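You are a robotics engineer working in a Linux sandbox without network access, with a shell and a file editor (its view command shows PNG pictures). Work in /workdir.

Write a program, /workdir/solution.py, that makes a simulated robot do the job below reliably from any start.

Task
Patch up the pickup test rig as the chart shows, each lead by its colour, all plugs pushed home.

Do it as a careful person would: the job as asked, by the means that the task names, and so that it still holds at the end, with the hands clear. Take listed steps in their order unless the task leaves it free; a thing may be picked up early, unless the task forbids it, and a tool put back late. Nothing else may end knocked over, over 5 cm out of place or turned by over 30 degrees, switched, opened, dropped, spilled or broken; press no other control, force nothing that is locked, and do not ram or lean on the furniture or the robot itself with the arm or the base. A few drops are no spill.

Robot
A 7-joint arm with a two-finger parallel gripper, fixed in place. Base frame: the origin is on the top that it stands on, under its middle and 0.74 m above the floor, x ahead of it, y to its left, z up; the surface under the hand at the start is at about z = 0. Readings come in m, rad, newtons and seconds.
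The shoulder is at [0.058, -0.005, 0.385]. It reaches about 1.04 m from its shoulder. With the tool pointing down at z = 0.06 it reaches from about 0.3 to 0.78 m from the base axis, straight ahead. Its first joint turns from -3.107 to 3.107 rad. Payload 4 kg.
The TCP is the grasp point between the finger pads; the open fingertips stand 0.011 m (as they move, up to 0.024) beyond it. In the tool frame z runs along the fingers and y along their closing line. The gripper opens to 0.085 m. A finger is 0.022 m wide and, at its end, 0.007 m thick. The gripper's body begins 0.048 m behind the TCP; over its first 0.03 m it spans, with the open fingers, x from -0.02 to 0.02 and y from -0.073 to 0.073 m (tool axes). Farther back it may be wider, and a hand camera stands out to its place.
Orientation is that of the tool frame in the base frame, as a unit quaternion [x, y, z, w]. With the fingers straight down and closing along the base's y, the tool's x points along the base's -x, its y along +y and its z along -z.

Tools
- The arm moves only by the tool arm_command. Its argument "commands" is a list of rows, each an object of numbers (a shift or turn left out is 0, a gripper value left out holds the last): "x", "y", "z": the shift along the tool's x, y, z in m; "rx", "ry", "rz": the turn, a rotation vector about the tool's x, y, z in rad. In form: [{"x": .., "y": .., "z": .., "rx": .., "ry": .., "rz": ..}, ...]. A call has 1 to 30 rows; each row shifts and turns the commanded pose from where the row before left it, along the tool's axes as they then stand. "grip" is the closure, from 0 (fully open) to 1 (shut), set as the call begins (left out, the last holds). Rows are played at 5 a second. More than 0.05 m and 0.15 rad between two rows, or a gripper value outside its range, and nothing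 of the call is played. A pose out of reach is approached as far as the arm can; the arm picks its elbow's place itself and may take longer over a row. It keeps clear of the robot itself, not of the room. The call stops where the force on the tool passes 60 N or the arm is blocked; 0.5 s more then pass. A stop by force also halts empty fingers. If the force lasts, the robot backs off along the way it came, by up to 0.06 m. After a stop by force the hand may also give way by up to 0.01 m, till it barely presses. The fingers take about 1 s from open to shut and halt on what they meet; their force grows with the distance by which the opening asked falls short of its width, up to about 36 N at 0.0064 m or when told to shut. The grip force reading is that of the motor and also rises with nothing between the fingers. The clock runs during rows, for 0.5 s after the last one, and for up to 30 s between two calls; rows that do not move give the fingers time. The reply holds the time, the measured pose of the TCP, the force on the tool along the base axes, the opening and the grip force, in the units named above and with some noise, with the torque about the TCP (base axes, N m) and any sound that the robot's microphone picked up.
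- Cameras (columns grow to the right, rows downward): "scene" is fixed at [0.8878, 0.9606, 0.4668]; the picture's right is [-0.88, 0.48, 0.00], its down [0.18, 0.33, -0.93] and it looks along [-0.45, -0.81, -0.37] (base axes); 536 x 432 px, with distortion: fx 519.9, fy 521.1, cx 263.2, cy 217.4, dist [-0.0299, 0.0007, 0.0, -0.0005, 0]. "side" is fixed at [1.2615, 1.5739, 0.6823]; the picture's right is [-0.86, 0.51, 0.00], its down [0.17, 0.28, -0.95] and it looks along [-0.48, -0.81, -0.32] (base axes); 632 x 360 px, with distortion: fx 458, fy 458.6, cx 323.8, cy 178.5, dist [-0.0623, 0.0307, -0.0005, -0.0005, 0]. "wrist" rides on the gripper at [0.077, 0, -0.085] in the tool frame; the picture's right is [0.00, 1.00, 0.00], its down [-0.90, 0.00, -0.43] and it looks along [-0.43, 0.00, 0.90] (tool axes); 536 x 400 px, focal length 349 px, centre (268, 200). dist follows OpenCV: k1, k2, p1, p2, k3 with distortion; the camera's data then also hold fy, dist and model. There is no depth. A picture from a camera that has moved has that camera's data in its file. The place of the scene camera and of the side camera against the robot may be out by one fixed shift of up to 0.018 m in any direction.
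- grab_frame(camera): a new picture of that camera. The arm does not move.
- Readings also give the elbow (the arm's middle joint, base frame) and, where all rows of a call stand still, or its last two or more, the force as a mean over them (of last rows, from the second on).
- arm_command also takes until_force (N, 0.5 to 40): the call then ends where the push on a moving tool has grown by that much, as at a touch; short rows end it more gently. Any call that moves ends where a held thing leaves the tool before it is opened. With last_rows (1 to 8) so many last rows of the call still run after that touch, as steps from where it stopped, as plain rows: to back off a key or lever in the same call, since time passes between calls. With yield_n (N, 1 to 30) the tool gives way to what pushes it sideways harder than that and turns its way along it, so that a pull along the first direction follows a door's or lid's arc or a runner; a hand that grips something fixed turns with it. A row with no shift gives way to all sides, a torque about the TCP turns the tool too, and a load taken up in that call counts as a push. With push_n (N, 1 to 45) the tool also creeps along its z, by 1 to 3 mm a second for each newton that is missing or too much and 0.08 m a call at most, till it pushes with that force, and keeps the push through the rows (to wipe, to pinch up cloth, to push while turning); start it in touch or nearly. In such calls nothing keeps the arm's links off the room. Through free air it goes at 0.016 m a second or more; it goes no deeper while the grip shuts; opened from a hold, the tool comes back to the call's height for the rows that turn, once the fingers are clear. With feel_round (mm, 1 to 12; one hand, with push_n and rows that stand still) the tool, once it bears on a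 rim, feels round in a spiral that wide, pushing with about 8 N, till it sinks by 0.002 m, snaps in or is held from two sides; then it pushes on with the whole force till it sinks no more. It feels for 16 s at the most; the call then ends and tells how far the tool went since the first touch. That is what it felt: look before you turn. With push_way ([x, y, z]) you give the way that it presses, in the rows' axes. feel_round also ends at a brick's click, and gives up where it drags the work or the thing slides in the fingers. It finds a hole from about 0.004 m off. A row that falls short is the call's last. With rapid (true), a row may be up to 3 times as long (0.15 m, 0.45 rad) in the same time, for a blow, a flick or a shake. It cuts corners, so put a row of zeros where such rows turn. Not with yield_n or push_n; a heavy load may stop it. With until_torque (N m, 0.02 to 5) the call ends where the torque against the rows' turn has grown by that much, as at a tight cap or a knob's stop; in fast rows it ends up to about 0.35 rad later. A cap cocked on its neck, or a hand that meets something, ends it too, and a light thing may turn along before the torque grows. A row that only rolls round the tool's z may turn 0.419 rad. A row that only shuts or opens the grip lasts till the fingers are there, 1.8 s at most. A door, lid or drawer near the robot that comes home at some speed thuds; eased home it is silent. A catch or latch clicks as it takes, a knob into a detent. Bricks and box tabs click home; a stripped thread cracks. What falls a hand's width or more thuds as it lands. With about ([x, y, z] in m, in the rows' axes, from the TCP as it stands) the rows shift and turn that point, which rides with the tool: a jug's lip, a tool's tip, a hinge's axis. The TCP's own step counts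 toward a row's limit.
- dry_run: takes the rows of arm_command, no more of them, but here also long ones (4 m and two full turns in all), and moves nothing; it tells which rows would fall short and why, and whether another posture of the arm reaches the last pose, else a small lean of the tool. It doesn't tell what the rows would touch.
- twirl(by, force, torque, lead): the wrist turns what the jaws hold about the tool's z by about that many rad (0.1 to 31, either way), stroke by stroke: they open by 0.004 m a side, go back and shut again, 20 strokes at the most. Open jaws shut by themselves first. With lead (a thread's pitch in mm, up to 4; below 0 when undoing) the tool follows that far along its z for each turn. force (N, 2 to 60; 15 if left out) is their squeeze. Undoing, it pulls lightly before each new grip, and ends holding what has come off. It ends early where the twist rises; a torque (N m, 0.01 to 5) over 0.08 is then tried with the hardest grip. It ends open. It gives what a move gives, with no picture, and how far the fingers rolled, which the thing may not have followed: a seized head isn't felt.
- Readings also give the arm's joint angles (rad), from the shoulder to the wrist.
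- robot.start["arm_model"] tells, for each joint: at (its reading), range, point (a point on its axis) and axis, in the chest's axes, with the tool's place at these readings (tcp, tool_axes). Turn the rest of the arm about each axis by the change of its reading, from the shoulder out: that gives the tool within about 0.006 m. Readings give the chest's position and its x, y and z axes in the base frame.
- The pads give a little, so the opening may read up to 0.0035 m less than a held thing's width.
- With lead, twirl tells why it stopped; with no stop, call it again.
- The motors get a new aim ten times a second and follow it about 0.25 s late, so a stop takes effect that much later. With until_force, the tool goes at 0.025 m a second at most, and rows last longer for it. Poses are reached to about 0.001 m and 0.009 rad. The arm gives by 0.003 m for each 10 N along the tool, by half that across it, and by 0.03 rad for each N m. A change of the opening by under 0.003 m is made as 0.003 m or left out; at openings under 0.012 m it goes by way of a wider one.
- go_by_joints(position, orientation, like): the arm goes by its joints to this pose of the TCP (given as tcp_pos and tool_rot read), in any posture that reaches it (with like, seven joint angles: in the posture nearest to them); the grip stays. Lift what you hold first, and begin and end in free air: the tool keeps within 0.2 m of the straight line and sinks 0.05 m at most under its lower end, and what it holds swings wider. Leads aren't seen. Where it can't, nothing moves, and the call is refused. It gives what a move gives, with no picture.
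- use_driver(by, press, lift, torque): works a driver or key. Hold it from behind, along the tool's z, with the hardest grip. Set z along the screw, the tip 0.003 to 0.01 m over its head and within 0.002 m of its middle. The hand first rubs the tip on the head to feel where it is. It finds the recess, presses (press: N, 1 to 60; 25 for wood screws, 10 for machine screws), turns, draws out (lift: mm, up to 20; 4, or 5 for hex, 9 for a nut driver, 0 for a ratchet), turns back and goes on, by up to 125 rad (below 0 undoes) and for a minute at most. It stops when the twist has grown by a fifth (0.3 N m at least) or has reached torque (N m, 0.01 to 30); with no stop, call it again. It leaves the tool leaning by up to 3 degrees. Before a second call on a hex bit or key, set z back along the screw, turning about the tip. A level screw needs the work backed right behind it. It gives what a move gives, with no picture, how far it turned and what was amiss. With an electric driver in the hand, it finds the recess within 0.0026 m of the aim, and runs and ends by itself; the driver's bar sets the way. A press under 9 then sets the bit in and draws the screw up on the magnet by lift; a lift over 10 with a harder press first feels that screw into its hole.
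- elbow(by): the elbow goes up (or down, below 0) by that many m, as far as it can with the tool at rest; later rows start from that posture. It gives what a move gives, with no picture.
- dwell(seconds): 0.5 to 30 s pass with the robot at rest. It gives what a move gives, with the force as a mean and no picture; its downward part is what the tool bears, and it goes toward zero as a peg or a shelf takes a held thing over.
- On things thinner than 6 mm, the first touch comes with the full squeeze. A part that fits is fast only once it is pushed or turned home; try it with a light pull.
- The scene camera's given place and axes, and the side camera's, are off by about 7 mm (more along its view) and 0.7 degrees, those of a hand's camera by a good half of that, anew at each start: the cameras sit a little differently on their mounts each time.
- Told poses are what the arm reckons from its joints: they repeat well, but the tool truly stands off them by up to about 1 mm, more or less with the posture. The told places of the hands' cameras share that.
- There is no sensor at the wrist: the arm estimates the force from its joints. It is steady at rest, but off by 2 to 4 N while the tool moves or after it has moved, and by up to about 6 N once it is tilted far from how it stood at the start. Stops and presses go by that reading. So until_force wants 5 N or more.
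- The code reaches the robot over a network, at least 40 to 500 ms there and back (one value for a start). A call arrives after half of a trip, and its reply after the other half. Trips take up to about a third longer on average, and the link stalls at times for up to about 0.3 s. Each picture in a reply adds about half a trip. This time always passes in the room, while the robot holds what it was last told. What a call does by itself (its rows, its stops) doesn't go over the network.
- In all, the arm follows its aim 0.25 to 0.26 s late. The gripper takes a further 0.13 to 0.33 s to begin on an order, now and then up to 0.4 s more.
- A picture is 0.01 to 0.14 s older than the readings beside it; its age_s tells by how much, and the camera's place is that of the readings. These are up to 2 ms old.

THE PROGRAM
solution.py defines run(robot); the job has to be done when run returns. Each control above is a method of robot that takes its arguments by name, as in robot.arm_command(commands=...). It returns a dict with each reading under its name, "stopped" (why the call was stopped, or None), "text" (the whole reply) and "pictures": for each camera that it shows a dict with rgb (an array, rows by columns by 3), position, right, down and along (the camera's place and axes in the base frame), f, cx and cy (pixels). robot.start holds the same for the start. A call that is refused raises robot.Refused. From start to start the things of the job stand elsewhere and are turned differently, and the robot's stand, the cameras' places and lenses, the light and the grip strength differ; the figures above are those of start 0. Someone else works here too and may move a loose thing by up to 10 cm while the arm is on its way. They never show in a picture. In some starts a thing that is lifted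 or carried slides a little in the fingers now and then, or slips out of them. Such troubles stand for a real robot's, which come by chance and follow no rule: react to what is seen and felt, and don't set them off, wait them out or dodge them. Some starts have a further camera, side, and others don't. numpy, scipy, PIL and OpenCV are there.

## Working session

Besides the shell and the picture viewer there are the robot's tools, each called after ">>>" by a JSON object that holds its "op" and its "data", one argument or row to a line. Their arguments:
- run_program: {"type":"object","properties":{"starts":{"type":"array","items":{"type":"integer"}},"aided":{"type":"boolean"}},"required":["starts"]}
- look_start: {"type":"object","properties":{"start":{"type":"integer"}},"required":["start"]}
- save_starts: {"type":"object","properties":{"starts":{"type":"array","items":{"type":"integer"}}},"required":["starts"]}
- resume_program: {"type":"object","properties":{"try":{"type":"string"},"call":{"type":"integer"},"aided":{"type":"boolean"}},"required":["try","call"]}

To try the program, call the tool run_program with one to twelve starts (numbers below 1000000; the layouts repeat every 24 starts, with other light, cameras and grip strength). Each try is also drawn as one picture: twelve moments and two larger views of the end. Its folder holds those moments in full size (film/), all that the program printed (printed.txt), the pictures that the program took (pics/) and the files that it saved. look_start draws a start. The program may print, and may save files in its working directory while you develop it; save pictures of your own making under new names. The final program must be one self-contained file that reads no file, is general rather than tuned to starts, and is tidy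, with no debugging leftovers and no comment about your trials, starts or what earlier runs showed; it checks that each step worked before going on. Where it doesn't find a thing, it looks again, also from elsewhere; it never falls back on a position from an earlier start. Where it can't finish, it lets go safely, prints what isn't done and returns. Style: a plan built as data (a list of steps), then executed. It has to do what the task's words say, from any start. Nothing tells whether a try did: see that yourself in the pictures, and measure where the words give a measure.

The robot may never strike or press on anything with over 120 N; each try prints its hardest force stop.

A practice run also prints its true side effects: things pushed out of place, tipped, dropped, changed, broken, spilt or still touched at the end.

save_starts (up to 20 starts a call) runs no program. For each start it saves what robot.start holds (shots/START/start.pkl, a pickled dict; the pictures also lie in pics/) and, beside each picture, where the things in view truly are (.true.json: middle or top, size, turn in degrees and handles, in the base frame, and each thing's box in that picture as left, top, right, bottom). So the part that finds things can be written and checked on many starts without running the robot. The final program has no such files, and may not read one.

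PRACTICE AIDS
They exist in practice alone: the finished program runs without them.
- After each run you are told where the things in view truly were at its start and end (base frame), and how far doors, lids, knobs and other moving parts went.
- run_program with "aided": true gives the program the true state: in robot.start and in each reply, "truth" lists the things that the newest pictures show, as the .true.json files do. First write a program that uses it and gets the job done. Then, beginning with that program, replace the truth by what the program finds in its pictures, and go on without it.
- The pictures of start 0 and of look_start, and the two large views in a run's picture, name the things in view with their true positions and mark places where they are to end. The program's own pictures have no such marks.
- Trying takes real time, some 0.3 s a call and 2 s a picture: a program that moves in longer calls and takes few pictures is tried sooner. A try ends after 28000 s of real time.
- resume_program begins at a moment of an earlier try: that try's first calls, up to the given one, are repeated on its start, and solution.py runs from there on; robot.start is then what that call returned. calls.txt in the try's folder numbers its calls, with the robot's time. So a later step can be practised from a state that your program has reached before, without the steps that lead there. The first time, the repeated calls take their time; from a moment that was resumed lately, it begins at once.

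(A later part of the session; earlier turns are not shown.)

```bash
cd /workdir && sed -n 1,330p src/p4.py
```

```text
# ---------------------------------------------------------------- the job

class Job:
    def __init__(self, robot):
        self.robot, self.arm = robot, Arm(robot)
        self.mount, self.wood = np.zeros(6), None
        self.rig = self.table = self.held = None
        self.wiring, self.spots, self.attempts = {}, {}, dict.fromkeys(HUES, 0)
        self.failures, self.layings, self.proud = [], [], set()

    # Looking and getting about.

    def frame(self, camera):
        return self.robot.grab_frame(camera=camera)["pictures"][camera]

    def picture(self):
        picture = Picture(self.frame("wrist"), self.mount, self.wood)
        self.wood = picture.wood
        return picture

    def view(self):
        picture = self.picture()
        picture.hide_fingers(self.arm.width())
        return picture

    def path(self, stops, start=None, allowed=None):
        """A clear path of joint angles through the stops, or None."""
        arm = self.arm
        path = arm.joints.path(arm.angles() if start is None else start, stops)
        if path is None:
            return None
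        poses, room = arm.joints.poses(path)
        clear = self.rig.clearance(poses, max(arm.opening, arm.width()))
        if (clear.min() < min(0.015, *(clear[[0, -1]] - 0.002))
                or room.min() < min(POLE_ROOM, *(room[[0, -1]] - 0.002))
                or poses[:, 2].min() < min(TRAVEL, *poses[[0, -1], 2]) - 0.015):
            return None
        return path if allowed is None or allowed(poses) else None

    def reach(self, goals, levels=None, allowed=None):
        """Go through free air to the first of the goals that can be reached.
        Returns its index, or None."""
        arm = self.arm
        for index, goal in enumerate(goals):
            near = np.linalg.norm((goal - arm.aim)[:2]) < 0.08
            if arm.joints.solve(goal) is not None:
                for stops in routes(arm.aim, goal, levels or (NEARBY if near else OVER_CORDS)):
                    if arm.go(self.path(stops, allowed=allowed)):
                        return index
        return None

    def travel(self, goals, levels=None, allowed=None):
        index = self.reach(goals, levels, allowed)
        if index is None:
            raise Trouble("no clear way leads there")
        return index

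    def nearest(self, pose):
        """The pose in each of its windings, the one with the least turning first."""
        return sorted(windings(pose), key=lambda other: abs(other[3] - self.arm.aim[3]))

    def stand_at(self, a, d, z, swing=0.0):
        """Face the rig from this place, turned by the swing; or as nearly so as the arm can."""
        poses = [within_reach(pose_of(self.rig.world([a, d * share, z]), hand_axes(self.rig.yaw)))
                 for share in (1.0, 0.7, 0.4)]
        self.travel([within_twist(goal + [0, 0, 0, swing + more, 0, 0])
                     for pose in poses for more in (0.0, -0.4, 0.4) for goal in self.nearest(pose)])

    def scan(self, points, height, enough, views):
        """Look at these points of the table, view by view, until enough() or all are seen."""
        for _ in range(views):
            goals = table_views(self.rig, points, height, self.arm.aim)[:12] if len(points) else []
            if self.reach(goals) is None:
                break
            self.table.update(self.view())
            if enough():
                return True
            points = points[~self.table.at(points, self.table.fresh)]
        return False

    # The rig and the chart.

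    def locate_rig(self):
        """Find the rig roughly, and go above it until a picture from there agrees."""
        arm = self.arm
        fixed = [camera for camera in self.robot.start["pictures"] if camera != "wrist"]
        place, match = find_rig([self.view()] + [Picture(self.frame(camera)) for camera in fixed])
        arm.follow([shifted(arm.aim, UP * (OVERHEAD - arm.aim[2]))], step=0.03)
        for _ in range(3):
            if match < 0.55:
                break
            self.rig, expected = Rig(*place), place
            self.stand_at(0, -0.02, OVERHEAD)
            place, match = find_rig([self.view()])
            off = place - expected
            if match > 0.65 and np.hypot(*off[:2]) < 0.05 and abs(wrap(off[2])) < 0.3:
                self.rig = Rig(*place)
                return self.measure_rig()
        arm.go(arm.joints.path(arm.angles(), self.nearest(arm.aim + [0, 0, 0, 1.6, 0, 0])[:1]))
        raise Trouble("the rig was not found")

    def measure_rig(self):
        """Find the rig's exact place, and the camera's on the hand, from the sockets."""
        rig, sightings = self.rig, []
        for *place, swing in ((0.0, 0.06, 0.2, 0.0), (-0.12, 0.06, 0.11, -0.6),
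                              (0.12, 0.06, 0.11, 0.6), (0.0, 0.13, OVERHEAD, 0.0)):
            self.stand_at(*place, swing)
            picture = self.view()
            if not sightings:
                rig.place(*fit_socket_row(picture, rig))
            holes = sight_holes(picture, rig, 0.005)
            if len(holes) > 2:
                sightings.append((picture, holes))
                self.mount, misfit = calibrate(sightings, rig)
        sighted = {index for _, holes in sightings for index in holes}
        if len(sightings) < 3 or misfit > 2 or not sighted >= {0, len(SOCKET_A) - 1}:
            raise Trouble("the sockets could not be measured")
        self.table = Table(rig)
        for picture, _ in sightings[::-1]:
            picture.set_mount(self.mount)
            self.table.update(picture)

    def read_chart(self):
        """Read the chart from a view of all that it may be, or from closer ones aimed at it."""
        middle = 0.0
        for half in (0.33, 0.22, 0.26):
            self.travel(chart_views(self.rig, middle, half, self.arm.aim))
            picture = self.view()
            self.wiring = read_chart(picture, self.rig) or {}
            if self.wiring:
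                return
            middle = chart_middle(picture, self.rig)
        raise Trouble("the chart could not be read")

    def survey(self):
        def unseen():
            return spots[self.table.at(spots) == Table.UNSEEN]

        spots = self.table.spots()
        self.scan(unseen(), 0.47, lambda: len(unseen()) < 0.06 * len(spots), views=5)

    def open_sockets(self, colour):
        return [socket for socket in self.wiring[colour] if socket not in self.rig.filled]

    def filled_socket(self, colour):
        """The socket that has one of the lead's plugs in it, or None."""
        return next((socket for socket in self.wiring[colour] if socket in self.rig.filled), None)

    # Taking a plug.

    def search(self, colour):
        """Look for the lead's loose plugs, first where they were left and then everywhere."""
        def found():
            return len(self.table.of_colour(colour)) > 0

        table, socket = self.table, self.filled_socket(colour)
        if colour in self.spots and self.scan(table.spots(self.spots[colour], 0.13), 0.36, found, 2):
            return True
        spots = table.spots() if socket is None else table.spots(self.rig.socket(socket), CORD + 0.12)
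        return self.scan(spots, 0.47, found, views=5) or self.scan(spots, 0.3, found, views=9)

    def choose_grasp(self, colour):
        """The best grasp of what is known of the lead, or None. A loose lead whose plugs lie
        badly is taken by its cord, near one end."""
        def best_of(plugs):
            grasps = list(filter(None, (best_grasp(table, plug, sockets) for plug in plugs)))
            for grasp in grasps:
                gaps = np.array([np.linalg.norm(grasp.plug.middle - spot) for spot in self.failures])
                grasp.cost += 2 * np.sum(gaps < 0.025) - 0.4 * self.is_below(grasp.plug)
            return sorted(grasps, key=lambda grasp: grasp.cost)[:1]

        def drawbacks(piece):
            from_end = np.linalg.norm(table.to_plug(colour, piece.middle))
            return (awkwardness(self.rig, piece.middle[None])[0] + 8 * abs(from_end - 0.065)
                    + np.linalg.norm((piece.middle - self.arm.aim[:3])[:2]) - 0.3 * self.is_below(piece))

        table, sockets = self.table, self.open_sockets(colour)
        grasps = best_of(table.of_colour(colour))
        if len(sockets) == 2 and not (grasps and grasps[0].cost < 1.9):
            grasps += best_of(sorted(table.cord_pieces(colour), key=drawbacks)[:15:3])
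        grasp = min(grasps, key=lambda grasp: grasp.cost, default=None)
        return grasp if grasp and grasp.cost < HOPELESS else None

    def is_below(self, plug):
        """Did the last picture show it, from close by?"""
        fresh = plug in self.table.latest or self.table.at(plug.middle, self.table.fresh)
        return bool(fresh and np.linalg.norm(plug.middle - self.arm.aim[:3]) < 0.12)

    def close_in(self, colour):
        """Hover over a plug of the lead until a fresh picture confirms a grasp of it.
        Returns the grasp, or None if nothing of the lead lies so that it can be taken."""
        arm, lost = self.arm, False
        self.table.outdate()
        for _ in range(9):
            if not (lost or self.table.of_colour(colour)):
                lost = not self.search(colour)
            grasp = self.choose_grasp(colour)
            if grasp is None:
                break
            self.spots[colour], hovers = grasp.plug.middle, self.hovers(grasp)
            off = min((hover - arm.aim for hover in hovers), key=lambda off: abs(off[3]))
            if self.is_below(grasp.plug) and np.linalg.norm(off[:3]) < 0.025 and np.linalg.norm(off[3:]) < 0.35:
                grasp.pose[3] = arm.aim[3] + wrap(grasp.pose[3] - arm.aim[3])
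                return grasp
            arm.grip(OPENINGS[0])
            if self.reach(hovers) is None:
                self.failures.append(grasp.plug.middle)
            else:
                self.table.update(self.view())
        return None

    def hovers(self, grasp):
        """The windings of the pose above a grasp; for a second plug, those that leave no loop."""
        hovers, sockets = self.nearest(hover_of(grasp.pose)), self.open_sockets(grasp.plug.colour)
        if len(sockets) == 1 and grasp.direct:
            pair = self.filled_socket(grasp.plug.colour), sockets[0]
            ends = windings(insertions(self.rig, grasp, sockets[0])[0][1])
            hovers.sort(key=lambda hover: round(min(
                swing_cost(self.rig, pair, hover, end) for end in ends)))
        return hovers

    def touch_down(self, pose):
        """Come down along the fingers until they touch; returns how far short of the pose."""
        arm, down = self.arm, axes_of(pose)[:, 2]
        arm.follow([drawn_back(pose, 0.03), drawn_back(pose, 0.014)])
        for _ in range(2):
            arm.press((drawn_back(pose, -0.004) - arm.aim)[:3], force=7)
            gap = (pose - arm.pose())[:3] @ down
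            if gap < 0.0025:
                break
        return gap

    def take(self, grasp):
        """Set the fingertips down on the table on both sides of the plug, and grip it."""
        arm = self.arm
        self.failures.append(grasp.plug.middle)
        arm.grip(grasp.opening)
        if self.touch_down(grasp.pose) > 0.007:
            raise Trouble("something lies in the fingers' way")
        grasp.note_hold(arm.pose())
        self.close_on(grasp)
        arm.follow([hover_of(grasp.pose)])
        self.check_hold()
        if grasp.direct:
            grasp.correct(self.picture())
        self.failures.clear()

    def close_on(self, grasp):
        self.arm.grip(0.0)
        self.check_hold(grasp)
        self.held = grasp
        self.table.forget(grasp.plug.colour)

    def check_hold(self, grasp=None):
        if abs(self.arm.width() - 2 * (grasp or self.held).plug.radius) > 0.0018:
            raise Trouble("the plug is not in the fingers as it should be")

    def drag_out(self, colour):
        """Drag a lead that cannot be taken where it lies into the open."""
        arm, options = self.arm, drags(self.table, colour)
        if not options:
            raise Trouble("the lead is not seen anywhere within reach")
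        arm.grip(0.0)
        pose, step = options[self.travel([hover_of(pose) for pose, _ in options])]
        self.table.forget(colour)
        self.touch_down(pose)
        arm.press(step, force=15, step=0.004)
        self.spots[colour] = arm.aim[:3]
        arm.follow([hover_of(arm.aim)])

    def take_at_socket(self, socket, out=0.0):
        """Grip a plug that stands in its socket. The fingertips come down close to the face and
        go well past the plug, which clears a cord that may be caught in front of it."""
        arm, rig, way = self.arm, self.rig, heading(self.rig.yaw)
        options = []
        for tilt, past in itertools.product((0.0, 0.09, 0.17, 0.35, -0.17), (0.011, 0.003)):
            grasp = Grasp(Plug(rig.filled[socket], UP * (BODY_RADIUS + past), way), tilt, 0.0, 0.034, RELEASE)
            options += [(cost + abs(tilt - 0.12) - 60 * past, grasp, shifted(pose, (PIN - out) * way))
                        for cost, pose in insertions(rig, grasp, socket)]
        if not options:
            raise Trouble("the plug cannot be reached in its socket")
        _, grasp, pose = min(options, key=lambda option: option[0])
        arm.grip(RELEASE + 0.002)
        self.travel(self.nearest(hover_of(pose)))
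        pose[3] = arm.aim[3] + wrap(pose[3] - arm.aim[3])
        gap = rig.solid_distance(hand_points(arm.opening) @ axes_of(pose).T + pose[:3]).min() - 0.0015
        arm.follow([shifted(pose, gap * way + 0.035 * UP)])
        arm.press(-0.035 * UP, force=10, step=0.003)
        arm.follow([shifted(arm.aim, -gap * way)])
        arm.grip(0.0)
        self.check_hold(grasp)
        grasp.plug.tip = rig.socket(socket, out - PIN)
        grasp.note_hold(arm.pose())
        return grasp

    def unplug(self, socket):
        """Take the lead by its plug in this socket, and draw that out."""
        arm, grasp = self.arm, self.take_at_socket(socket)
        self.proud.add(socket)
        if arm.press(-0.04 * heading(self.rig.yaw), force=35, step=0.003):
            raise Trouble("the plug does not come out")
        self.close_on(grasp)
        self.note_empty(socket)
        arm.follow([drawn_back(arm.aim, 0.05)])
        grasp.correct(self.picture())

    def note_empty(self, socket):
        self.table.forget(self.rig.filled.pop(socket))
        self.proud.discard(socket)

    # Carrying.

    def hang(self):
        """Lift the held plug until the lead hangs free."""
        arm, rig = self.arm, self.rig
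        spots = self.table.spots()
        tops = shifted(np.r_[HANG * UP, arm.aim[3], 0, 0], spots)
        costs = (np.linalg.norm((spots - arm.aim[:3])[:, :2], axis=1)
                 + 0.2 * ramp(-rig.distance(spots + 0.08 * UP), -0.09, 0)
                 + 0.2 * ramp(-reach_margin(tops), 0, 0.15))
        self.travel(within_twist(within_reach(tops[np.argsort(costs)[:40:4]])), DIRECT)
        self.check_hold()

    def lay(self, layings):
        """Let the hanging plug land at a spot, on the held one's way down to a pose.
        Takes the first of the pairs (spot, pose) that works; returns its index, or None."""
        def hangs_clear(poses):
            below = poses[:, None, :3] - (STRETCHED + 0.01) * UP + ring
```

```bash
cd /workdir && sed -n 331,700p src/p4.py
```

```text
            return self.rig.solid_distance(below).min() > 0 and stand_distance(below).min() > -0.03

        arm, barred = self.arm, []
        ring = 0.08 * np.array([heading(yaw) for yaw in np.arange(8) * np.pi / 4])
        for index, (spot, end) in enumerate(layings):
            if any(np.linalg.norm(spot - other) < 0.06 for other in barred):
                continue
            above, *arc = laying_legs(self.held, spot, end)
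            start = arm.joints.solve(above)
            if start is not None and self.path(arc, start) is not None:
                arrived = (arm.go(self.path([above], allowed=hangs_clear))
                           or self.reach([above], OVER_ALL) is not None)
                if arrived and arm.go(self.path(arc)):
                    return index
                barred.append(spot)
        return None

    def lay_towards_socket(self):
        """Lay the hanging plug down in the open on the held one's way to a socket.
        Returns the socket and the pose at its mouth."""
        def tried_before(socket, way):
            return sum(other == socket and way @ used > 0.9 for other, used in self.layings)

        rig, colour = self.rig, self.held.plug.colour
        ways_in = {socket: insertions(rig, self.held, socket)[:2] for socket in self.wiring[colour]}
        options = [(cost + extra + tried_before(socket, way) + 0.03 * abs(end[3] - self.arm.aim[3]),
                    socket, way, end)
                   for cost, socket, way in landings(self.table, self.wiring[colour])
                   for extra, insertion in ways_in[socket] for end in windings(insertion)]
        options = sorted(options, key=lambda option: option[0])[:60]
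        index = self.lay((rig.socket(socket, PLUG_END) * [1, 1, 0] + TOUCH_DOWN * way, approach_of(rig, end))
                         for _, socket, way, end in options)
        if index is None:
            raise Trouble("there is no place to lay the lead")
        _, socket, way, end = options[index]
        self.layings.append((socket, way))
        self.spots[colour] = rig.socket(socket, PLUG_END) + LAID * way
        return socket, end

    def slack(self):
        """A test of poses: whether the held plug leaves the cord slack to the plugged one."""
        def span(poses):
            boots = poses[..., :3] + axes_of(poses) @ (grasp.tip - PLUG_END * grasp.way)
            return np.linalg.norm(boots - anchor, axis=-1)

        grasp, anchor = self.held, self.anchor()
        limit = max(CORD - 0.04, span(self.arm.aim) + 0.008)
        return lambda poses: span(poses).max() < limit

    def anchor(self):
        """Where the held lead's cord leaves its other plug, if that sits in its socket."""
        socket = self.filled_socket(self.held.plug.colour)
        return None if socket is None else self.rig.socket(socket, PLUG_END - PIN)

    def swing_to_socket(self, socket):
        """Bring the second plug near its socket; returns the socket and the pose at its mouth."""
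        rig, pair = self.rig, (self.filled_socket(self.held.plug.colour), socket)
        options = [(cost + 2 * swing_cost(rig, pair, self.arm.aim, end), end)
                   for cost, insertion in insertions(rig, self.held, socket)[:3]
                   for end in windings(insertion)]
        ends = [end for _, end in sorted(options, key=lambda option: option[0])]
        return socket, ends[self.travel([approach_of(rig, end) for end in ends], LEASHED, self.slack())]

    def put_down(self):
        """Lay the held plug on an open part of the table; a loose lead is stretched out."""
        grasp, anchor = self.held, self.anchor()
        if anchor is None:
            self.hang()
        poses = [pose for pose in resting_poses(self.table, grasp, self.arm.aim, anchor)
                 if self.rig.clearance([pose, hover_of(pose)], RELEASE).min() > 0.01]
        hovers = [hover_of(pose) for pose in poses]
        if anchor is None:
            ways = [heading(bearing(axes_of(pose) @ grasp.way)) for pose in poses]
            index = self.lay((pose[:3] * [1, 1, 0] - TOUCH_DOWN * way, hover)
                             for pose, way, hover in zip(poses, ways, hovers))
            index = self.travel(hovers) if index is None else index
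        else:
            index = self.travel(hovers, ((0.09, 0.09), (0.14, 0.09)), self.slack())
        self.touch_down(poses[index])
        self.let_go()
        self.table.update(self.view())

    def let_go(self):
        arm = self.arm
        if self.held is not None:
            self.spots[self.held.plug.colour], self.held = arm.aim[:3], None
        arm.relax()
        arm.grip(max(RELEASE, arm.opening))
        if arm.aim[2] < TRAVEL:
            arm.follow([drawn_back(arm.aim, HOVER)], step=0.015)

    # Plugging in.

    def pin_at(self, socket):
        """The held pin's tip in the rig's axes, counted from the socket's mouth."""
        pose = self.arm.pose()
        return self.rig.axes @ (pose[:3] + axes_of(pose) @ self.held.tip - self.rig.socket(socket))

    def insert(self, socket, pose):
        """Feel for the socket with the pin, at the likeliest places first, and go into it."""
        arm, rig, way = self.arm, self.rig, heading(self.rig.yaw)
        offsets = grid(np.arange(-10, 11), [0], np.arange(-14, 15)) * 0.0005
        chance = np.exp(-0.5 * ((offsets / [0.0012, 1, 0.002]) ** 2).sum(1))
        catch = np.exp(-(np.linalg.norm(offsets[:, None] - offsets, axis=-1) / 0.0018) ** 4)
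        self.check_hold()
        arm.follow([shifted(pose, rise * UP - STAND_OFF * way) for rise in (0.025, 0.0)])
        for _ in range(7):
            self.check_hold()
            self.held.correct(self.picture())
            options = [(cost + 2 * np.linalg.norm((other - pose)[4:]), other)
                       for cost, other in insertions(rig, self.held, socket)]
            if not options:
                raise Trouble("the plug has turned too far in the fingers")
            pose = min(options, key=lambda option: option[0])[1]
            pose[3] = arm.aim[3] + wrap(pose[3] - arm.aim[3])
            arm.settle(shifted(pose, offsets[(catch @ chance).argmax()] @ rig.axes - STAND_OFF * way))
            arm.heard = ""
            arm.press((STAND_OFF + 0.022) * way, force=13)
            pin = self.pin_at(socket)
            if "snap" in arm.heard or pin[1] < -0.0045:
                rig.filled[socket], self.held = self.held.plug.colour, None
                return
            chance *= 1 - 0.9 * catch[np.linalg.norm(offsets - pin * [1, 0, 1], axis=1).argmin()]
            arm.follow([shifted(arm.pose(), -(STAND_OFF + 0.003) * way)])
        raise Trouble("the pin does not find its socket")

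    def push_home(self, socket, grasp=None):
        """Push the gripped plug until it snaps in, let go, and look how it sits. If its grasp
        is given and the fingers slide, they go on to push it by its shoulder."""
        arm, way = self.arm, heading(self.rig.yaw)
        self.proud.add(socket)
        if "snap" not in arm.heard:
            arm.press(0.028 * way, force=24)
        if "snap" not in arm.heard and grasp is not None:
            arm.relax()
            self.check_hold(grasp)
            grasp.correct(self.picture())
            behind = (grasp.tip - BODY_END * grasp.way - [-0.012, 0, 0.015]) * [1, 0, 1]
            arm.grip(0.0155)
            arm.follow([shifted(arm.aim, axes_of(arm.aim) @ behind)])
            arm.grip(0.0)
            arm.press(0.032 * way, force=35)
        self.let_go()
        if "snap" in arm.heard:
            self.proud.discard(socket)
        out = self.seat_in(self.picture(), socket)
        if out is not None and (socket in self.proud or out < np.inf):
            self.note_seat(socket, out)

    def seat_in(self, picture, socket):
        """By how much a plug stands out of its socket: infinitely if the socket is seen to be
        empty, None if the picture doesn't tell."""
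        out = seat_of(picture, self.rig, socket, self.rig.filled[socket])
        if out is None and find_hole(picture, self.rig, socket, 0.002) is not None:
            return np.inf
        return out

    def note_seat(self, socket, out):
        if out == np.inf:
            self.note_empty(socket)
        elif out < HOME:
            self.proud.discard(socket)
        else:
            self.proud.add(socket)

    def check_seats(self, sockets):
        """Look at the plugs in these neighbouring sockets, twice if need be, and push home
        those that stand out."""
        seats = {}
        for d, z in ((0.02, 0.16), (0.01, 0.13)):
            self.stand_at(SOCKET_A[sockets].mean(), d, z)
            picture = self.view()
            for socket in sockets:
                out = self.seat_in(picture, socket)
                if out is not None:
                    seats[socket] = min(out, seats.get(socket, np.inf))
            if all(seats.get(socket, np.inf) < HOME for socket in sockets):
                break
        for socket, out in seats.items():
            self.note_seat(socket, out)
        for socket in self.proud.intersection(sockets):
            grasp = self.take_at_socket(socket, seats.get(socket, 0.003))
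            self.arm.heard = ""
            self.push_home(socket, grasp)

    def is_stuck(self, socket):
        """Push a plug home if it stands out; tells whether it still does."""
        if socket in self.proud:
            self.check_seats([socket])
        return socket in self.proud

    # The steps of the plan.

    def plug_in(self, colour, count):
        """Go on until this many of the lead's plugs are home."""
        while True:
            stuck = next(filter(self.is_stuck, self.wiring[colour]), None)
            if stuck is None and len(self.open_sockets(colour)) <= 2 - count:
                return
            self.attempts[colour] += 1
            if self.attempts[colour] > ATTEMPTS:
                raise Trouble("the lead has been tried too often")
            if stuck is not None:
                self.unplug(stuck)
            elif grasp := self.close_in(colour):
                self.take(grasp)
            elif self.filled_socket(colour) is not None:
                self.unplug(self.filled_socket(colour))
            else:
                self.drag_out(colour)
                continue
            sockets = self.open_sockets(colour)
            if not self.held.direct:
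                self.put_down()
                continue
            if len(sockets) == 2:
                self.hang()
                socket, pose = self.lay_towards_socket()
            else:
                socket, pose = self.swing_to_socket(*sockets)
            self.insert(socket, pose)
            self.push_home(socket)

    def inspect(self):
        for group in np.arange(len(SOCKET_A)).reshape(3, -1).tolist():
            sockets = [socket for socket in group if socket in self.rig.filled]
            if sockets:
                self.check_seats(sockets)

    def retire(self):
        self.stand_at(0, 0.05, 0.3)

    def recover(self):
        """Get the hand empty and clear after a step has gone wrong."""
        if self.held is not None and self.arm.width() > CORD_RADIUS:
            with contextlib.suppress(Trouble):
                return self.put_down()
        with contextlib.suppress(Trouble):
            self.let_go()

    def unfinished(self):
        """The leads that have a plug out, or not quite home."""
        return [colour for colour, sockets in self.wiring.items()
                if self.open_sockets(colour) or self.proud.intersection(sockets)]


def execute(job, plan):
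    """Run the steps (name, arguments) in turn, each up to TRIES times; tells whether all worked."""
    worked = True
    for name, *arguments in plan:
        for _ in range(TRIES):
            try:
                getattr(job, name)(*arguments)
                break
            except Trouble as trouble:
                print(name, *arguments, "-", trouble)
                job.recover()
        else:
            worked = False
    return worked


def run(robot):
    job = Job(robot)
    for step in [("locate_rig",), ("read_chart",)]:
        if not execute(job, [step]):
            print("Not done: no lead is plugged in.")
            return
    execute(job, [("survey",)])
    order = order_of_leads(job.table, job.wiring)
    patching = [("plug_in", colour, count) for colour in order for count in (1, 2)]
    for _ in range(3):
        execute(job, patching + [("inspect",)])
        if not job.unfinished():
            break
    execute(job, [("retire",)])
    print("Not done: " + ", ".join(job.unfinished()) if job.unfinished() else "All leads are plugged in.")
```

```bash
cd /workdir && cat brief.sh lg.sh; ls runs | tail -15; cat src/dev.py; ./brief.sh '021_start51' | head -60
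```

```text
#!/bin/bash
# only the unusual lines of the logs
for r in "$@"; do for d in /workdir/runs/$r; do echo "== $(basename $d) $(grep -o ' t=[0-9]*' $d/log.txt | tail -1) $(tail -1 $d/log.txt | cut -c1-40)"; python3 /workdir/brief.py $d/log.txt; done; done
#!/bin/bash
# lg.sh run [from-call to-call] : compact log
f=$(ls -d /workdir/runs/$1 | tail -1)/log.txt
if [ -z "$2" ]; then grep -v -E '^ +#[0-9]+ (t=|picture)' $f | grep -v difficulty | cut -c1-${W:-190}; 
else awk -v a=$2 -v b=$3 '{ if (match($0,/#[0-9]+/)) n=substr($0,RSTART+1,RLENGTH-1)+0; if (n>=a && n<=b) print }' $f | sed 's/: the push on the tool grew by as much as was asked.*/ TOUCH/; s/stopped in row/stop/' | cut -c1-${W:-190}; fi
020_start12
020_start18
020_start42
021_start114
021_start49
021_start50
021_start51
021_start53
021_start54
021_start56
021_start57
021_start58
021_start59
021_start60
021_start76


# ================================================================ development aids
import pickle, time as _time, os as _os, traceback as _tb, sys as _sys
_log = open("log.txt", "w"); _T0 = _time.time(); _N = [0]; _J = [None]; _D = [0]
np.set_printoptions(precision=4, suppress=True, linewidth=200)
def log(*a): print(*a, file=_log, flush=True)
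def _loc(p):
    j = _J[0]
    return np.round(j.rig.local(p) if j.rig is not None else p, 4).tolist()
class Spy:
    def __init__(s, r): s.r = r; s.start = r.start; s.Refused = r.Refused; s.n = 0
    def __getattr__(s, name):
        def f(**k):
            s.n += 1
            if _J[0].arm.reply.get("t", 0) > 2200: log("TIME CAP"); raise SystemExit
            try: r = getattr(s.r, name)(**k)
            except s.r.Refused as e:
                log("    #%d REFUSED" % s.n, name, str(e)[:300], np.round(k.get("position", []), 3), np.round(k.get("like", []), 2)); raise
            if name == "grab_frame" and k["camera"] != "wrist": pass
            elif name == "grab_frame":
                d = dict(r["pictures"][k["camera"]]); d.pop("rgb"); j = _J[0]
                d["width"] = j.arm.width(); d["mount"] = j.mount; d["truth"] = r.get("truth"); d["wood"] = j.wood
                d["rig"] = None if j.rig is None else (j.rig.origin[0], j.rig.origin[1], j.rig.yaw, dict(j.rig.filled))
                d["held"] = None if j.held is None else (j.held.plug.colour, j.held.tip.copy(), j.held.way.copy())
                fr = _sys._getframe(); names = []
                while fr: names.append(fr.f_code.co_name); fr = fr.f_back
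                d["by"] = [n for n in names if hasattr(Job, n) and n not in ("picture", "view", "frame")][:2]
                pickle.dump(d, open("p%03d.pkl" % s.n, "wb")); log("    #%d picture" % s.n, d["by"])
            elif name == "dry_run":
                if r.get("would fall short"): log("    #%d dry:" % s.n, r["would fall short"][:200])
            else:
                log("    #%d t=%.0f n=%d adz=%s F=%s w=%.4f q=%s %s %s" % (s.n, r["t"], len(k.get("commands", [])), _loc(r["tcp_pos"]), r["contact_force"], r["gripper_width"], np.round(r["joint angles"], 1).tolist(), (r["stopped"] or "")[:110], r.get("heard", "")))
            return r
        return f
_init = Job.__init__
def _init2(self, robot): _J[0] = self; _init(self, Spy(robot))
Job.__init__ = _init2
def _fmt(x):
    if isinstance(x, Grasp): return "G(%s at %s yaw %.2f tilt %.2f lean %s op %.3f hold %.2f cost %.2f tip %s)" % (x.plug.colour, _loc(x.plug.middle), wrap(bearing(x.plug.way) - _J[0].rig.yaw), np.arctan2(x.way[2], abs(x.way[0])), np.round(x.pose[4:], 2), x.opening, x.hold, x.cost, np.round(x.tip, 4)) + ("" if x.direct else " INDIRECT") + (" CORD" if x.plug.radius < 0.004 else "")
    if isinstance(x, np.ndarray): return str(np.round(x, 4).tolist()) if x.size < 8 else "arr"
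    if isinstance(x, dict) and len(x) and not isinstance(next(iter(x)), str): return " ".join("%s:%s" % (k, _fmt(v)) for k, v in x.items())
    if isinstance(x, (tuple, list)): return "(" + ", ".join(map(_fmt, x[:6])) + ")"
    if isinstance(x, (float, np.floating)): return "%.4f" % x
    if isinstance(x, (Picture, Rig, Table)) or callable(x) or hasattr(x, "gi_frame"): return "_"
    return str(x)[:140]
def _wrap(owner, name, enter=True):
    f = getattr(owner, name, None) if owner else globals().get(name)
    if f is None: return
    def g(*a, **k):
        args = _fmt(a[1:] if owner else a)
        if enter: log(" " * _D[0] + ">", name, args)
        _D[0] += 1
        try: r = f(*a, **k)
        except Trouble as t: _D[0] -= 1; log(" " * _D[0] + "!", name, t); raise
        except Exception: log(_tb.format_exc()); raise
        _D[0] -= 1
        if r is not None or not enter: log(" " * _D[0] + "=", name, "" if enter else args, _fmt(r))
        return r
    setattr(owner, name, g) if owner else globals().__setitem__(name, g)
for _n in "locate_rig measure_rig read_chart survey plug_in close_in search take drag_out hang lay_towards_socket swing_to_socket insert push_home let_go recover unplug take_at_socket put_down inspect check_seats retire".split(): _wrap(Job, _n)
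for _n in "pin_at touch_down seat_in lay".split(): _wrap(Job, _n, False)
for _n in "find_rig fit_socket_row chart_middle read_chart order_of_leads".split(): _wrap(None, _n, False)
_corr = Grasp.correct
def _corr2(self, picture):
    t, w = self.tip.copy(), self.way.copy(); _corr(self, picture)
    log(" " * _D[0] + "= correct d=%s tip=%s tilt %.3f -> %.3f" % (np.round((self.tip - t) * 1e3, 1), np.round(self.tip * 1e3, 1), np.arctan2(w[2], -w[0]), np.arctan2(self.way[2], -self.way[0])))
Grasp.correct = _corr2
_cal = calibrate
def calibrate(s, rig):
    r = _cal(s, rig); log("  = calibrate", ["%d:%d-%d" % (len(x[1]), min(x[1], default=-1), max(x[1], default=-1)) for x in s], np.round(r[0] * 1e3, 1), "%.2f" % r[1], rig.origin[:2], "%.4f" % rig.yaw); return r
_run = run
def run(robot):
    _run(robot); log("END real %.0f" % (_time.time() - _T0))
== 021_start51  t=898 END real 1455
  #28 survey (): ! survey the hand did not get to where it was sent
  #137 (red, 1): = close_in  G(red at [0.1811, 0.2878, 0.0055] yaw 1.61 tilt -0.17 lean [-0.12  0.12] op 0.026 hold 0.74 cost 1.65 tip [0.0276 0.     0.0156]) INDIRECT
  #141 (red, 1): > put_down ()
  #239 (blue, 2): search took 3 views
  #265 (green, 1): = close_in  G(green at [-0.3249, -0.0416, 0.0055] yaw -1.21 tilt -0.17 lean [ 0.15 -0.07] op 0.026 hold 0.60 cost 1.37 tip [-0.0365  0.      0.014 ])
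  #316 (purple, 1): = close_in  G(purple at [0.3224, -0.0863, 0.0055] yaw 1.70 tilt 0.35 lean [ 0.28 -0.22] op 0.026 hold 0.39 cost 2.19 tip [-0.0291  0.      0.0328])
  #323 (purple, 1): ! plug_in there is no place to lay the lead
  #323 (purple, 1): > put_down ()
  #348 (purple, 1): = correct d=[-0.2  1.6  3.2] tip=[-34.    1.6  21.7] tilt 0.001 -> 0.087
  #364 (purple, 1): = seat_in (_, 7) 0.0051
  #366 (purple, 1): = seat_in (_, 7) 0.0053
  #368 (purple, 1): = seat_in (_, 7) 0.0054
  #368 (purple, 1): > take_at_socket (7, 0.0053)
```

```bash
cd /workdir && W=260 ./lg.sh 021_start51 20 36; W=220 ./lg.sh 021_start57 1 30
```

```text
    #20 picture ['read_chart']
 = read_chart (_, _) {'white': [0, 2], 'red': [1, 4], 'yellow': [3, 8], 'blue': [5, 9], 'green': [6, 10], 'purple': [7, 11]}
> survey ()
    #21 t=38 n=0 adz=[-0.2503, 0.2319, 0.3656] F=[-0.2, 0.2, -0.5] w=0.0852 q=[0.7, 0.9, -0.2, 0.6, -0.2, 1.6, 1.5]  
    #22 picture ['scan', 'survey']
    #23 t=45 n=0 adz=[0.2209, 0.1492, 0.3848] F=[-1.2, -0.7, -0.2] w=0.0852 q=[0.7, -0.3, -0.0, 2.2, -0.0, 1.3, -0.4]  
    #24 picture ['scan', 'survey']
    #25 t=53 n=0 adz=[-0.2386, -0.0033, 0.4063] F=[-0.3, 0.1, -1.3] w=0.0852 q=[0.4, 0.7, -0.1, 0.8, -0.1, 1.4, -2.4]  
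    #26 picture ['scan', 'survey']
    #27 t=63 n=0 adz=[0.1063, -0.2485, 0.417] F=[-12.9, 50.4, -8.7] w=0.0852 q=[-0.4, 0.4, -0.2, 1.4, -0.0, 1.3, -0.8]  
    #28 t=68 n=0 adz=[-0.2385, -0.0037, 0.4053] F=[-0.8, -0.6, -0.7] w=0.0852 q=[0.4, 0.7, -0.1, 0.8, -0.1, 1.4, -2.4]  
! survey the hand did not get to where it was sent
> recover ()
 > let_go ()
    #29 t=69 n=1 adz=[-0.2383, -0.0039, 0.4055] F=[-0.7, -0.6, -0.7] w=0.0852 q=[0.4, 0.7, -0.1, 0.8, -0.1, 1.4, -2.4]  
> survey ()
= order_of_leads (_, {'white': [0, 2], 'red': [1, 4], 'yellow': [3, 8], 'blue': [5, 9], 'green': [6, 10], 'purple': [7, 11]}) (yellow, white, red, blue, green, purple)
> plug_in (yellow, 1)
 > close_in (yellow)
    #30 t=75 n=1 adz=[-0.2384, -0.0038, 0.4053] F=[-0.7, -0.6, -0.7] w=0.0255 q=[0.4, 0.7, -0.1, 0.8, -0.1, 1.4, -2.4]  
    #31 t=81 n=0 adz=[-0.2519, 0.1124, 0.1897] F=[-0.1, 1.4, -0.2] w=0.0255 q=[0.7, 1.0, -0.0, 0.9, 0.0, 1.2, -0.5]  
    #32 t=83 n=0 adz=[-0.2519, 0.1125, 0.0838] F=[-0.6, 0.2, 0.4] w=0.0255 q=[0.7, 1.1, -0.0, 1.0, 0.0, 1.0, -0.5]  
    #33 picture ['close_in', 'plug_in']
 = close_in  G(yellow at [-0.2461, 0.1128, 0.0055] yaw -2.12 tilt 0.00 lean [ 0. -0.] op 0.026 hold 0.84 cost -0.03 tip [-0.034   0.      0.0185])
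 > take (G(yellow at [-0.2461, 0.1128, 0.0055] yaw -2.12 tilt 0.00 lean [ 0. -0.] op 0.026 hold 0.84 cost -0.03 tip [-0.034   0.      0.0185]))
    #34 t=86 n=5 adz=[-0.2514, 0.1092, 0.0376] F=[-0.2, -0.3, 1.1] w=0.0255 q=[0.7, 1.2, -0.0, 1.0, 0.0, 0.9, -0.5]  
    #35 t=89 n=13 adz=[-0.2519, 0.1094, 0.024] F=[-0.8, -0.5, 0.9] w=0.0255 q=[0.7, 1.2, -0.0, 1.0, 0.0, 0.9, -0.5] stop 13: the force on the tool changed by as much as was asked; the commanded pose now lies on the r 
  = touch_down ([0.5482, 0.4249, 0.024, -2.9132, 0.0, -0.0]) 0.0000
    #36 t=91 n=1 adz=[-0.252, 0.1094, 0.0245] F=[-0.8, 0.1, 1.1] w=0.0108 q=[0.7, 1.2, -0.0, 1.0, 0.0, 0.9, -0.5]  
    #1 picture ['locate_rig']
 = find_rig ((_, _, _)) ([0.5012, 0.1178, 5.4658], 0.9665)
    #4 t=6 n=3 adz=[0.2462, 0.369, 0.4101] F=[0.6, -0.8, 0.2] w=0.0853 q=[1.0, 0.3, -0.1, 1.5, 0.0, 1.3, 2.0]  
    #5 t=9 n=0 adz=[0.0005, -0.0207, 0.4099] F=[-0.2, -0.2, -0.2] w=0.0853 q=[0.2, 0.4, 0.0, 1.4, -0.0, 1.4, 2.1]  
    #6 picture ['locate_rig']
 = find_rig ((_)) ([0.5162, 0.0968, 5.4938], 0.7865)
 > measure_rig ()
    #7 t=14 n=0 adz=[-0.0007, 0.0599, 0.1998] F=[0.8, -0.2, 1.4] w=0.0853 q=[0.3, 0.6, -0.0, 1.8, 0.0, 0.8, 2.0]  
    #8 picture ['measure_rig', 'locate_rig']
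  = fit_socket_row (_, _) (0.5381, 0.0989, 5.4888)
  = calibrate ['8:1-11'] [  0.   -0.8   1.7   1.  -19.7  -5.4] 8.85 [0.5329 0.0945] 5.4951
    #9 t=17 n=0 adz=[-0.1199, 0.0599, 0.1891] F=[-1.3, 0.8, 0.2] w=0.0853 q=[0.4, 0.8, 0.0, 1.4, -0.0, 1.0, 1.4]  
    #10 t=18 n=0 adz=[-0.1196, 0.0597, 0.1095] F=[-1.1, -0.6, -1.0] w=0.0853 q=[0.4, 0.9, -0.0, 1.4, 0.0, 0.8, 1.3]  
    #11 picture ['measure_rig', 'locate_rig']
  = calibrate ['8:1-11', '5:0-5'] [-19.5   2.8  -5.4  37.8  -7.3   5. ] 12.78 [0.5168 0.0896] 5.4811
    #12 t=20 n=0 adz=[-0.1342, 0.0536, 0.1902] F=[-0.6, 0.2, 0.6] w=0.0853 q=[0.4, 0.8, 0.0, 1.4, -0.0, 1.0, 1.4]  
    #13 t=24 n=0 adz=[0.12, 0.0598, 0.1899] F=[-0.4, -1.3, 0.2] w=0.0853 q=[-0.1, 0.4, -0.3, 2.2, 0.2, 0.6, 2.5]  
    #14 t=26 n=0 adz=[0.1201, 0.0597, 0.1101] F=[-0.4, -1.1, 0.2] w=0.0853 q=[0.0, 0.6, -0.2, 2.2, 0.4, 0.3, 2.4]  
    #15 picture ['measure_rig', 'locate_rig']
    #16 t=28 n=0 adz=[0.12, 0.0604, 0.1904] F=[1.4, -1.8, -0.7] w=0.0853 q=[-0.1, 0.4, -0.3, 2.2, 0.2, 0.6, 2.5]  
    #17 t=31 n=0 adz=[-0.0002, 0.1304, 0.4099] F=[-1.4, -0.6, -1.6] w=0.0853 q=[0.4, 0.3, -0.1, 1.6, 0.0, 1.3, 1.9]  
    #18 picture ['measure_rig', 'locate_rig']
 ! measure_rig the sockets could not be measured
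! locate_rig the sockets could not be measured
> recover ()
 > let_go ()
    #19 t=32 n=1 adz=[0.0001, 0.1308, 0.4098] F=[-0.6, -1.1, -2.4] w=0.0853 q=[0.4, 0.3, -0.1, 1.6, 0.0, 1.3, 1.9]  
> locate_rig ()
    #20 picture ['locate_rig']
 = find_rig ((_, _, _)) ([0.4912, 0.1028, 5.4938], 1.3499)
    #23 t=38 n=2 adz=[0.0001, 0.1306, 0.4099] F=[-0.5, -1.0, -2.4] w=0.0853 q=[0.4, 0.3, -0.1, 1.6, 0.0, 1.3, 1.9]  
    #24 t=40 n=0 adz=[0.0003, -0.0206, 0.4097] F=[0.2, 0.4, -0.6] w=0.0853 q=[0.2, 0.4, -0.0, 1.4, -0.0, 1.4, 2.2]  
    #25 picture ['locate_rig']
 = find_rig ((_)) ([0.4884, 0.0924, 5.4869], 0.7898)
 > measure_rig ()
    #26 t=45 n=0 adz=[0.0002, 0.0602, 0.1998] F=[0.3, -0.3, -0.6] w=0.0853 q=[0.3, 0.5, -0.1, 1.9, 0.0, 0.7, 2.0]  
    #27 picture ['measure_rig', 'locate_rig']
  = fit_socket_row (_, _) (0.4927, 0.0910, 5.4969)
  = calibrate ['9:3-11'] [-0.   2.5 -7.8 -3.4  1.6  0.8] 0.61 [0.5165 0.0951] 5.4960
    #28 t=48 n=0 adz=[-0.1202, 0.0596, 0.1897] F=[-0.6, -2.2, 0.4] w=0.0853 q=[0.4, 0.8, 0.0, 1.4, -0.0, 0.9, 1.3]  
    #29 t=50 n=0 adz=[-0.1197, 0.0597, 0.1098] F=[-0.1, -2.1, -0.2] w=0.0853 q=[0.4, 0.9, 0.0, 1.5, -0.0, 0.8, 1.3]  
    #30 picture ['measure_rig', 'locate_rig']
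  = calibrate ['9:3-11', '5:0-5'] [ 1.2 -0.6 -9.  -4.4  2.  -1.2] 0.57 [0.5152 0.0983] 5.4981
```

```bash
cd /workdir && W=220 ./lg.sh 021_start57 30 42; ls runs/021_start57 | head -20; ls runs/021_start57/film runs/021_start57/pics | head -40; cat v1.py
```

```text
    #30 picture ['measure_rig', 'locate_rig']
  = calibrate ['9:3-11', '5:0-5'] [ 1.2 -0.6 -9.  -4.4  2.  -1.2] 0.57 [0.5152 0.0983] 5.4981
    #31 t=52 n=0 adz=[-0.1192, 0.0567, 0.1904] F=[-0.2, -1.8, 0.8] w=0.0853 q=[0.4, 0.8, -0.0, 1.4, 0.0, 0.9, 1.3]  
    #32 t=56 n=0 adz=[0.1197, 0.0603, 0.1896] F=[0.4, 0.0, 1.3] w=0.0853 q=[-0.1, 0.4, -0.3, 2.2, 0.3, 0.6, 2.5]  
    #33 t=57 n=0 adz=[0.1196, 0.0597, 0.1098] F=[-0.3, 0.6, -0.8] w=0.0853 q=[0.1, 0.6, -0.2, 2.2, 0.3, 0.3, 2.5]  
    #34 picture ['measure_rig', 'locate_rig']
  = calibrate ['9:3-11', '5:0-5', '5:6-11'] [ 0.9 -1.7 -9.4 -5.8  2.1 -0.3] 0.55 [0.5145 0.0991] 5.4975
    #35 t=59 n=0 adz=[0.1197, 0.0587, 0.1903] F=[-1.2, -1.4, -0.7] w=0.0853 q=[-0.1, 0.4, -0.3, 2.2, 0.3, 0.6, 2.5]  
    #36 t=62 n=0 adz=[-0.0004, 0.13, 0.4106] F=[-1.2, -1.1, -0.2] w=0.0853 q=[0.4, 0.3, -0.0, 1.6, 0.0, 1.3, 1.9]  
    #37 picture ['measure_rig', 'locate_rig']
  = calibrate ['9:3-11', '5:0-5', '5:6-11', '12:0-11'] [ 1.  -1.5 -9.6 -4.8  1.9 -0. ] 0.48 [0.5146 0.0991] 5.4968
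> read_chart ()
    #38 t=67 n=0 adz=[-0.0001, 0.0667, 0.4648] F=[-0.4, 0.6, -2.1] w=0.0853 q=[0.9, 0.2, 0.1, 1.7, 0.7, 1.4, 1.4]  
    #39 picture ['read_chart']
 = read_chart (_, _) {'white': [0, 2], 'red': [1, 4], 'yellow': [3, 8], 'blue': [5, 9], 'green': [6, 10], 'purple': [7, 11]}
> survey ()
    #40 t=73 n=0 adz=[-0.2454, 0.1193, 0.406] F=[-1.8, 0.5, 2.4] w=0.0853 q=[0.2, 0.9, -1.2, 0.9, 0.9, 1.5, 2.9]  
    #41 picture ['scan', 'survey']
    #42 t=78 n=0 adz=[0.1955, 0.2257, 0.3847] F=[-0.6, -0.7, -0.6] w=0.0853 q=[0.6, -0.2, 0.0, 2.1, -0.0, 1.2, 2.5]  
calls.txt
film
film.png
log.txt
p001.pkl
p006.pkl
p008.pkl
p011.pkl
p015.pkl
p018.pkl
p020.pkl
p025.pkl
p027.pkl
p030.pkl
p034.pkl
p037.pkl
p039.pkl
p041.pkl
p043.pkl
p045.pkl
runs/021_start57/film:
00_0s.png
01_31s.png
02_51s.png
03_97s.png
04_143s.png
05_183s.png
06_261s.png
07_342s.png
08_477s.png
09_685s.png
10_759s.png
11_849s.png

runs/021_start57/pics:
000_scene.json
000_scene.png
000_side.json
000_side.png
000_wrist.json
000_wrist.png
001_wrist.json
001_wrist.png
002_scene.json
002_scene.png
003_side.json
003_side.png
007_wrist.json
007_wrist.png
010_wrist.json
010_wrist.png
013_wrist.json
013_wrist.png
019_wrist.json
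019_wrist.png
022_wrist.json
022_wrist.png
025_wrist.json
025_wrist.png
026_scene.json
from off import *
import sys
# v1.py tag:key[,key..] ... -> montage; 'b' prefix = last picture before that call
ims=[];lb=[]
scale=float(os.environ.get('SC',0.7)); cols=int(os.environ.get('C',4)); box=eval(os.environ.get('BOX','(0,400,0,536)'))
for a in sys.argv[1:]:
    tag,keys=a.split(':'); D=datas(rundir(tag if '_' in tag else '*_start'+tag))
    for k in keys.split(','):
        k=max(x for x in D if x<=int(k[1:])) if k[0]=='b' else min(x for x in D if x>=int(k))
        ims.append(cv2.imread(D[k]['file'])[box[0]:box[1],box[2]:box[3]]); lb.append(f'{tag[-3:]}:{k}{D[k]["by"][0][:2]}')
mont(ims,'tmp/m.png',cols,scale,lb)
```

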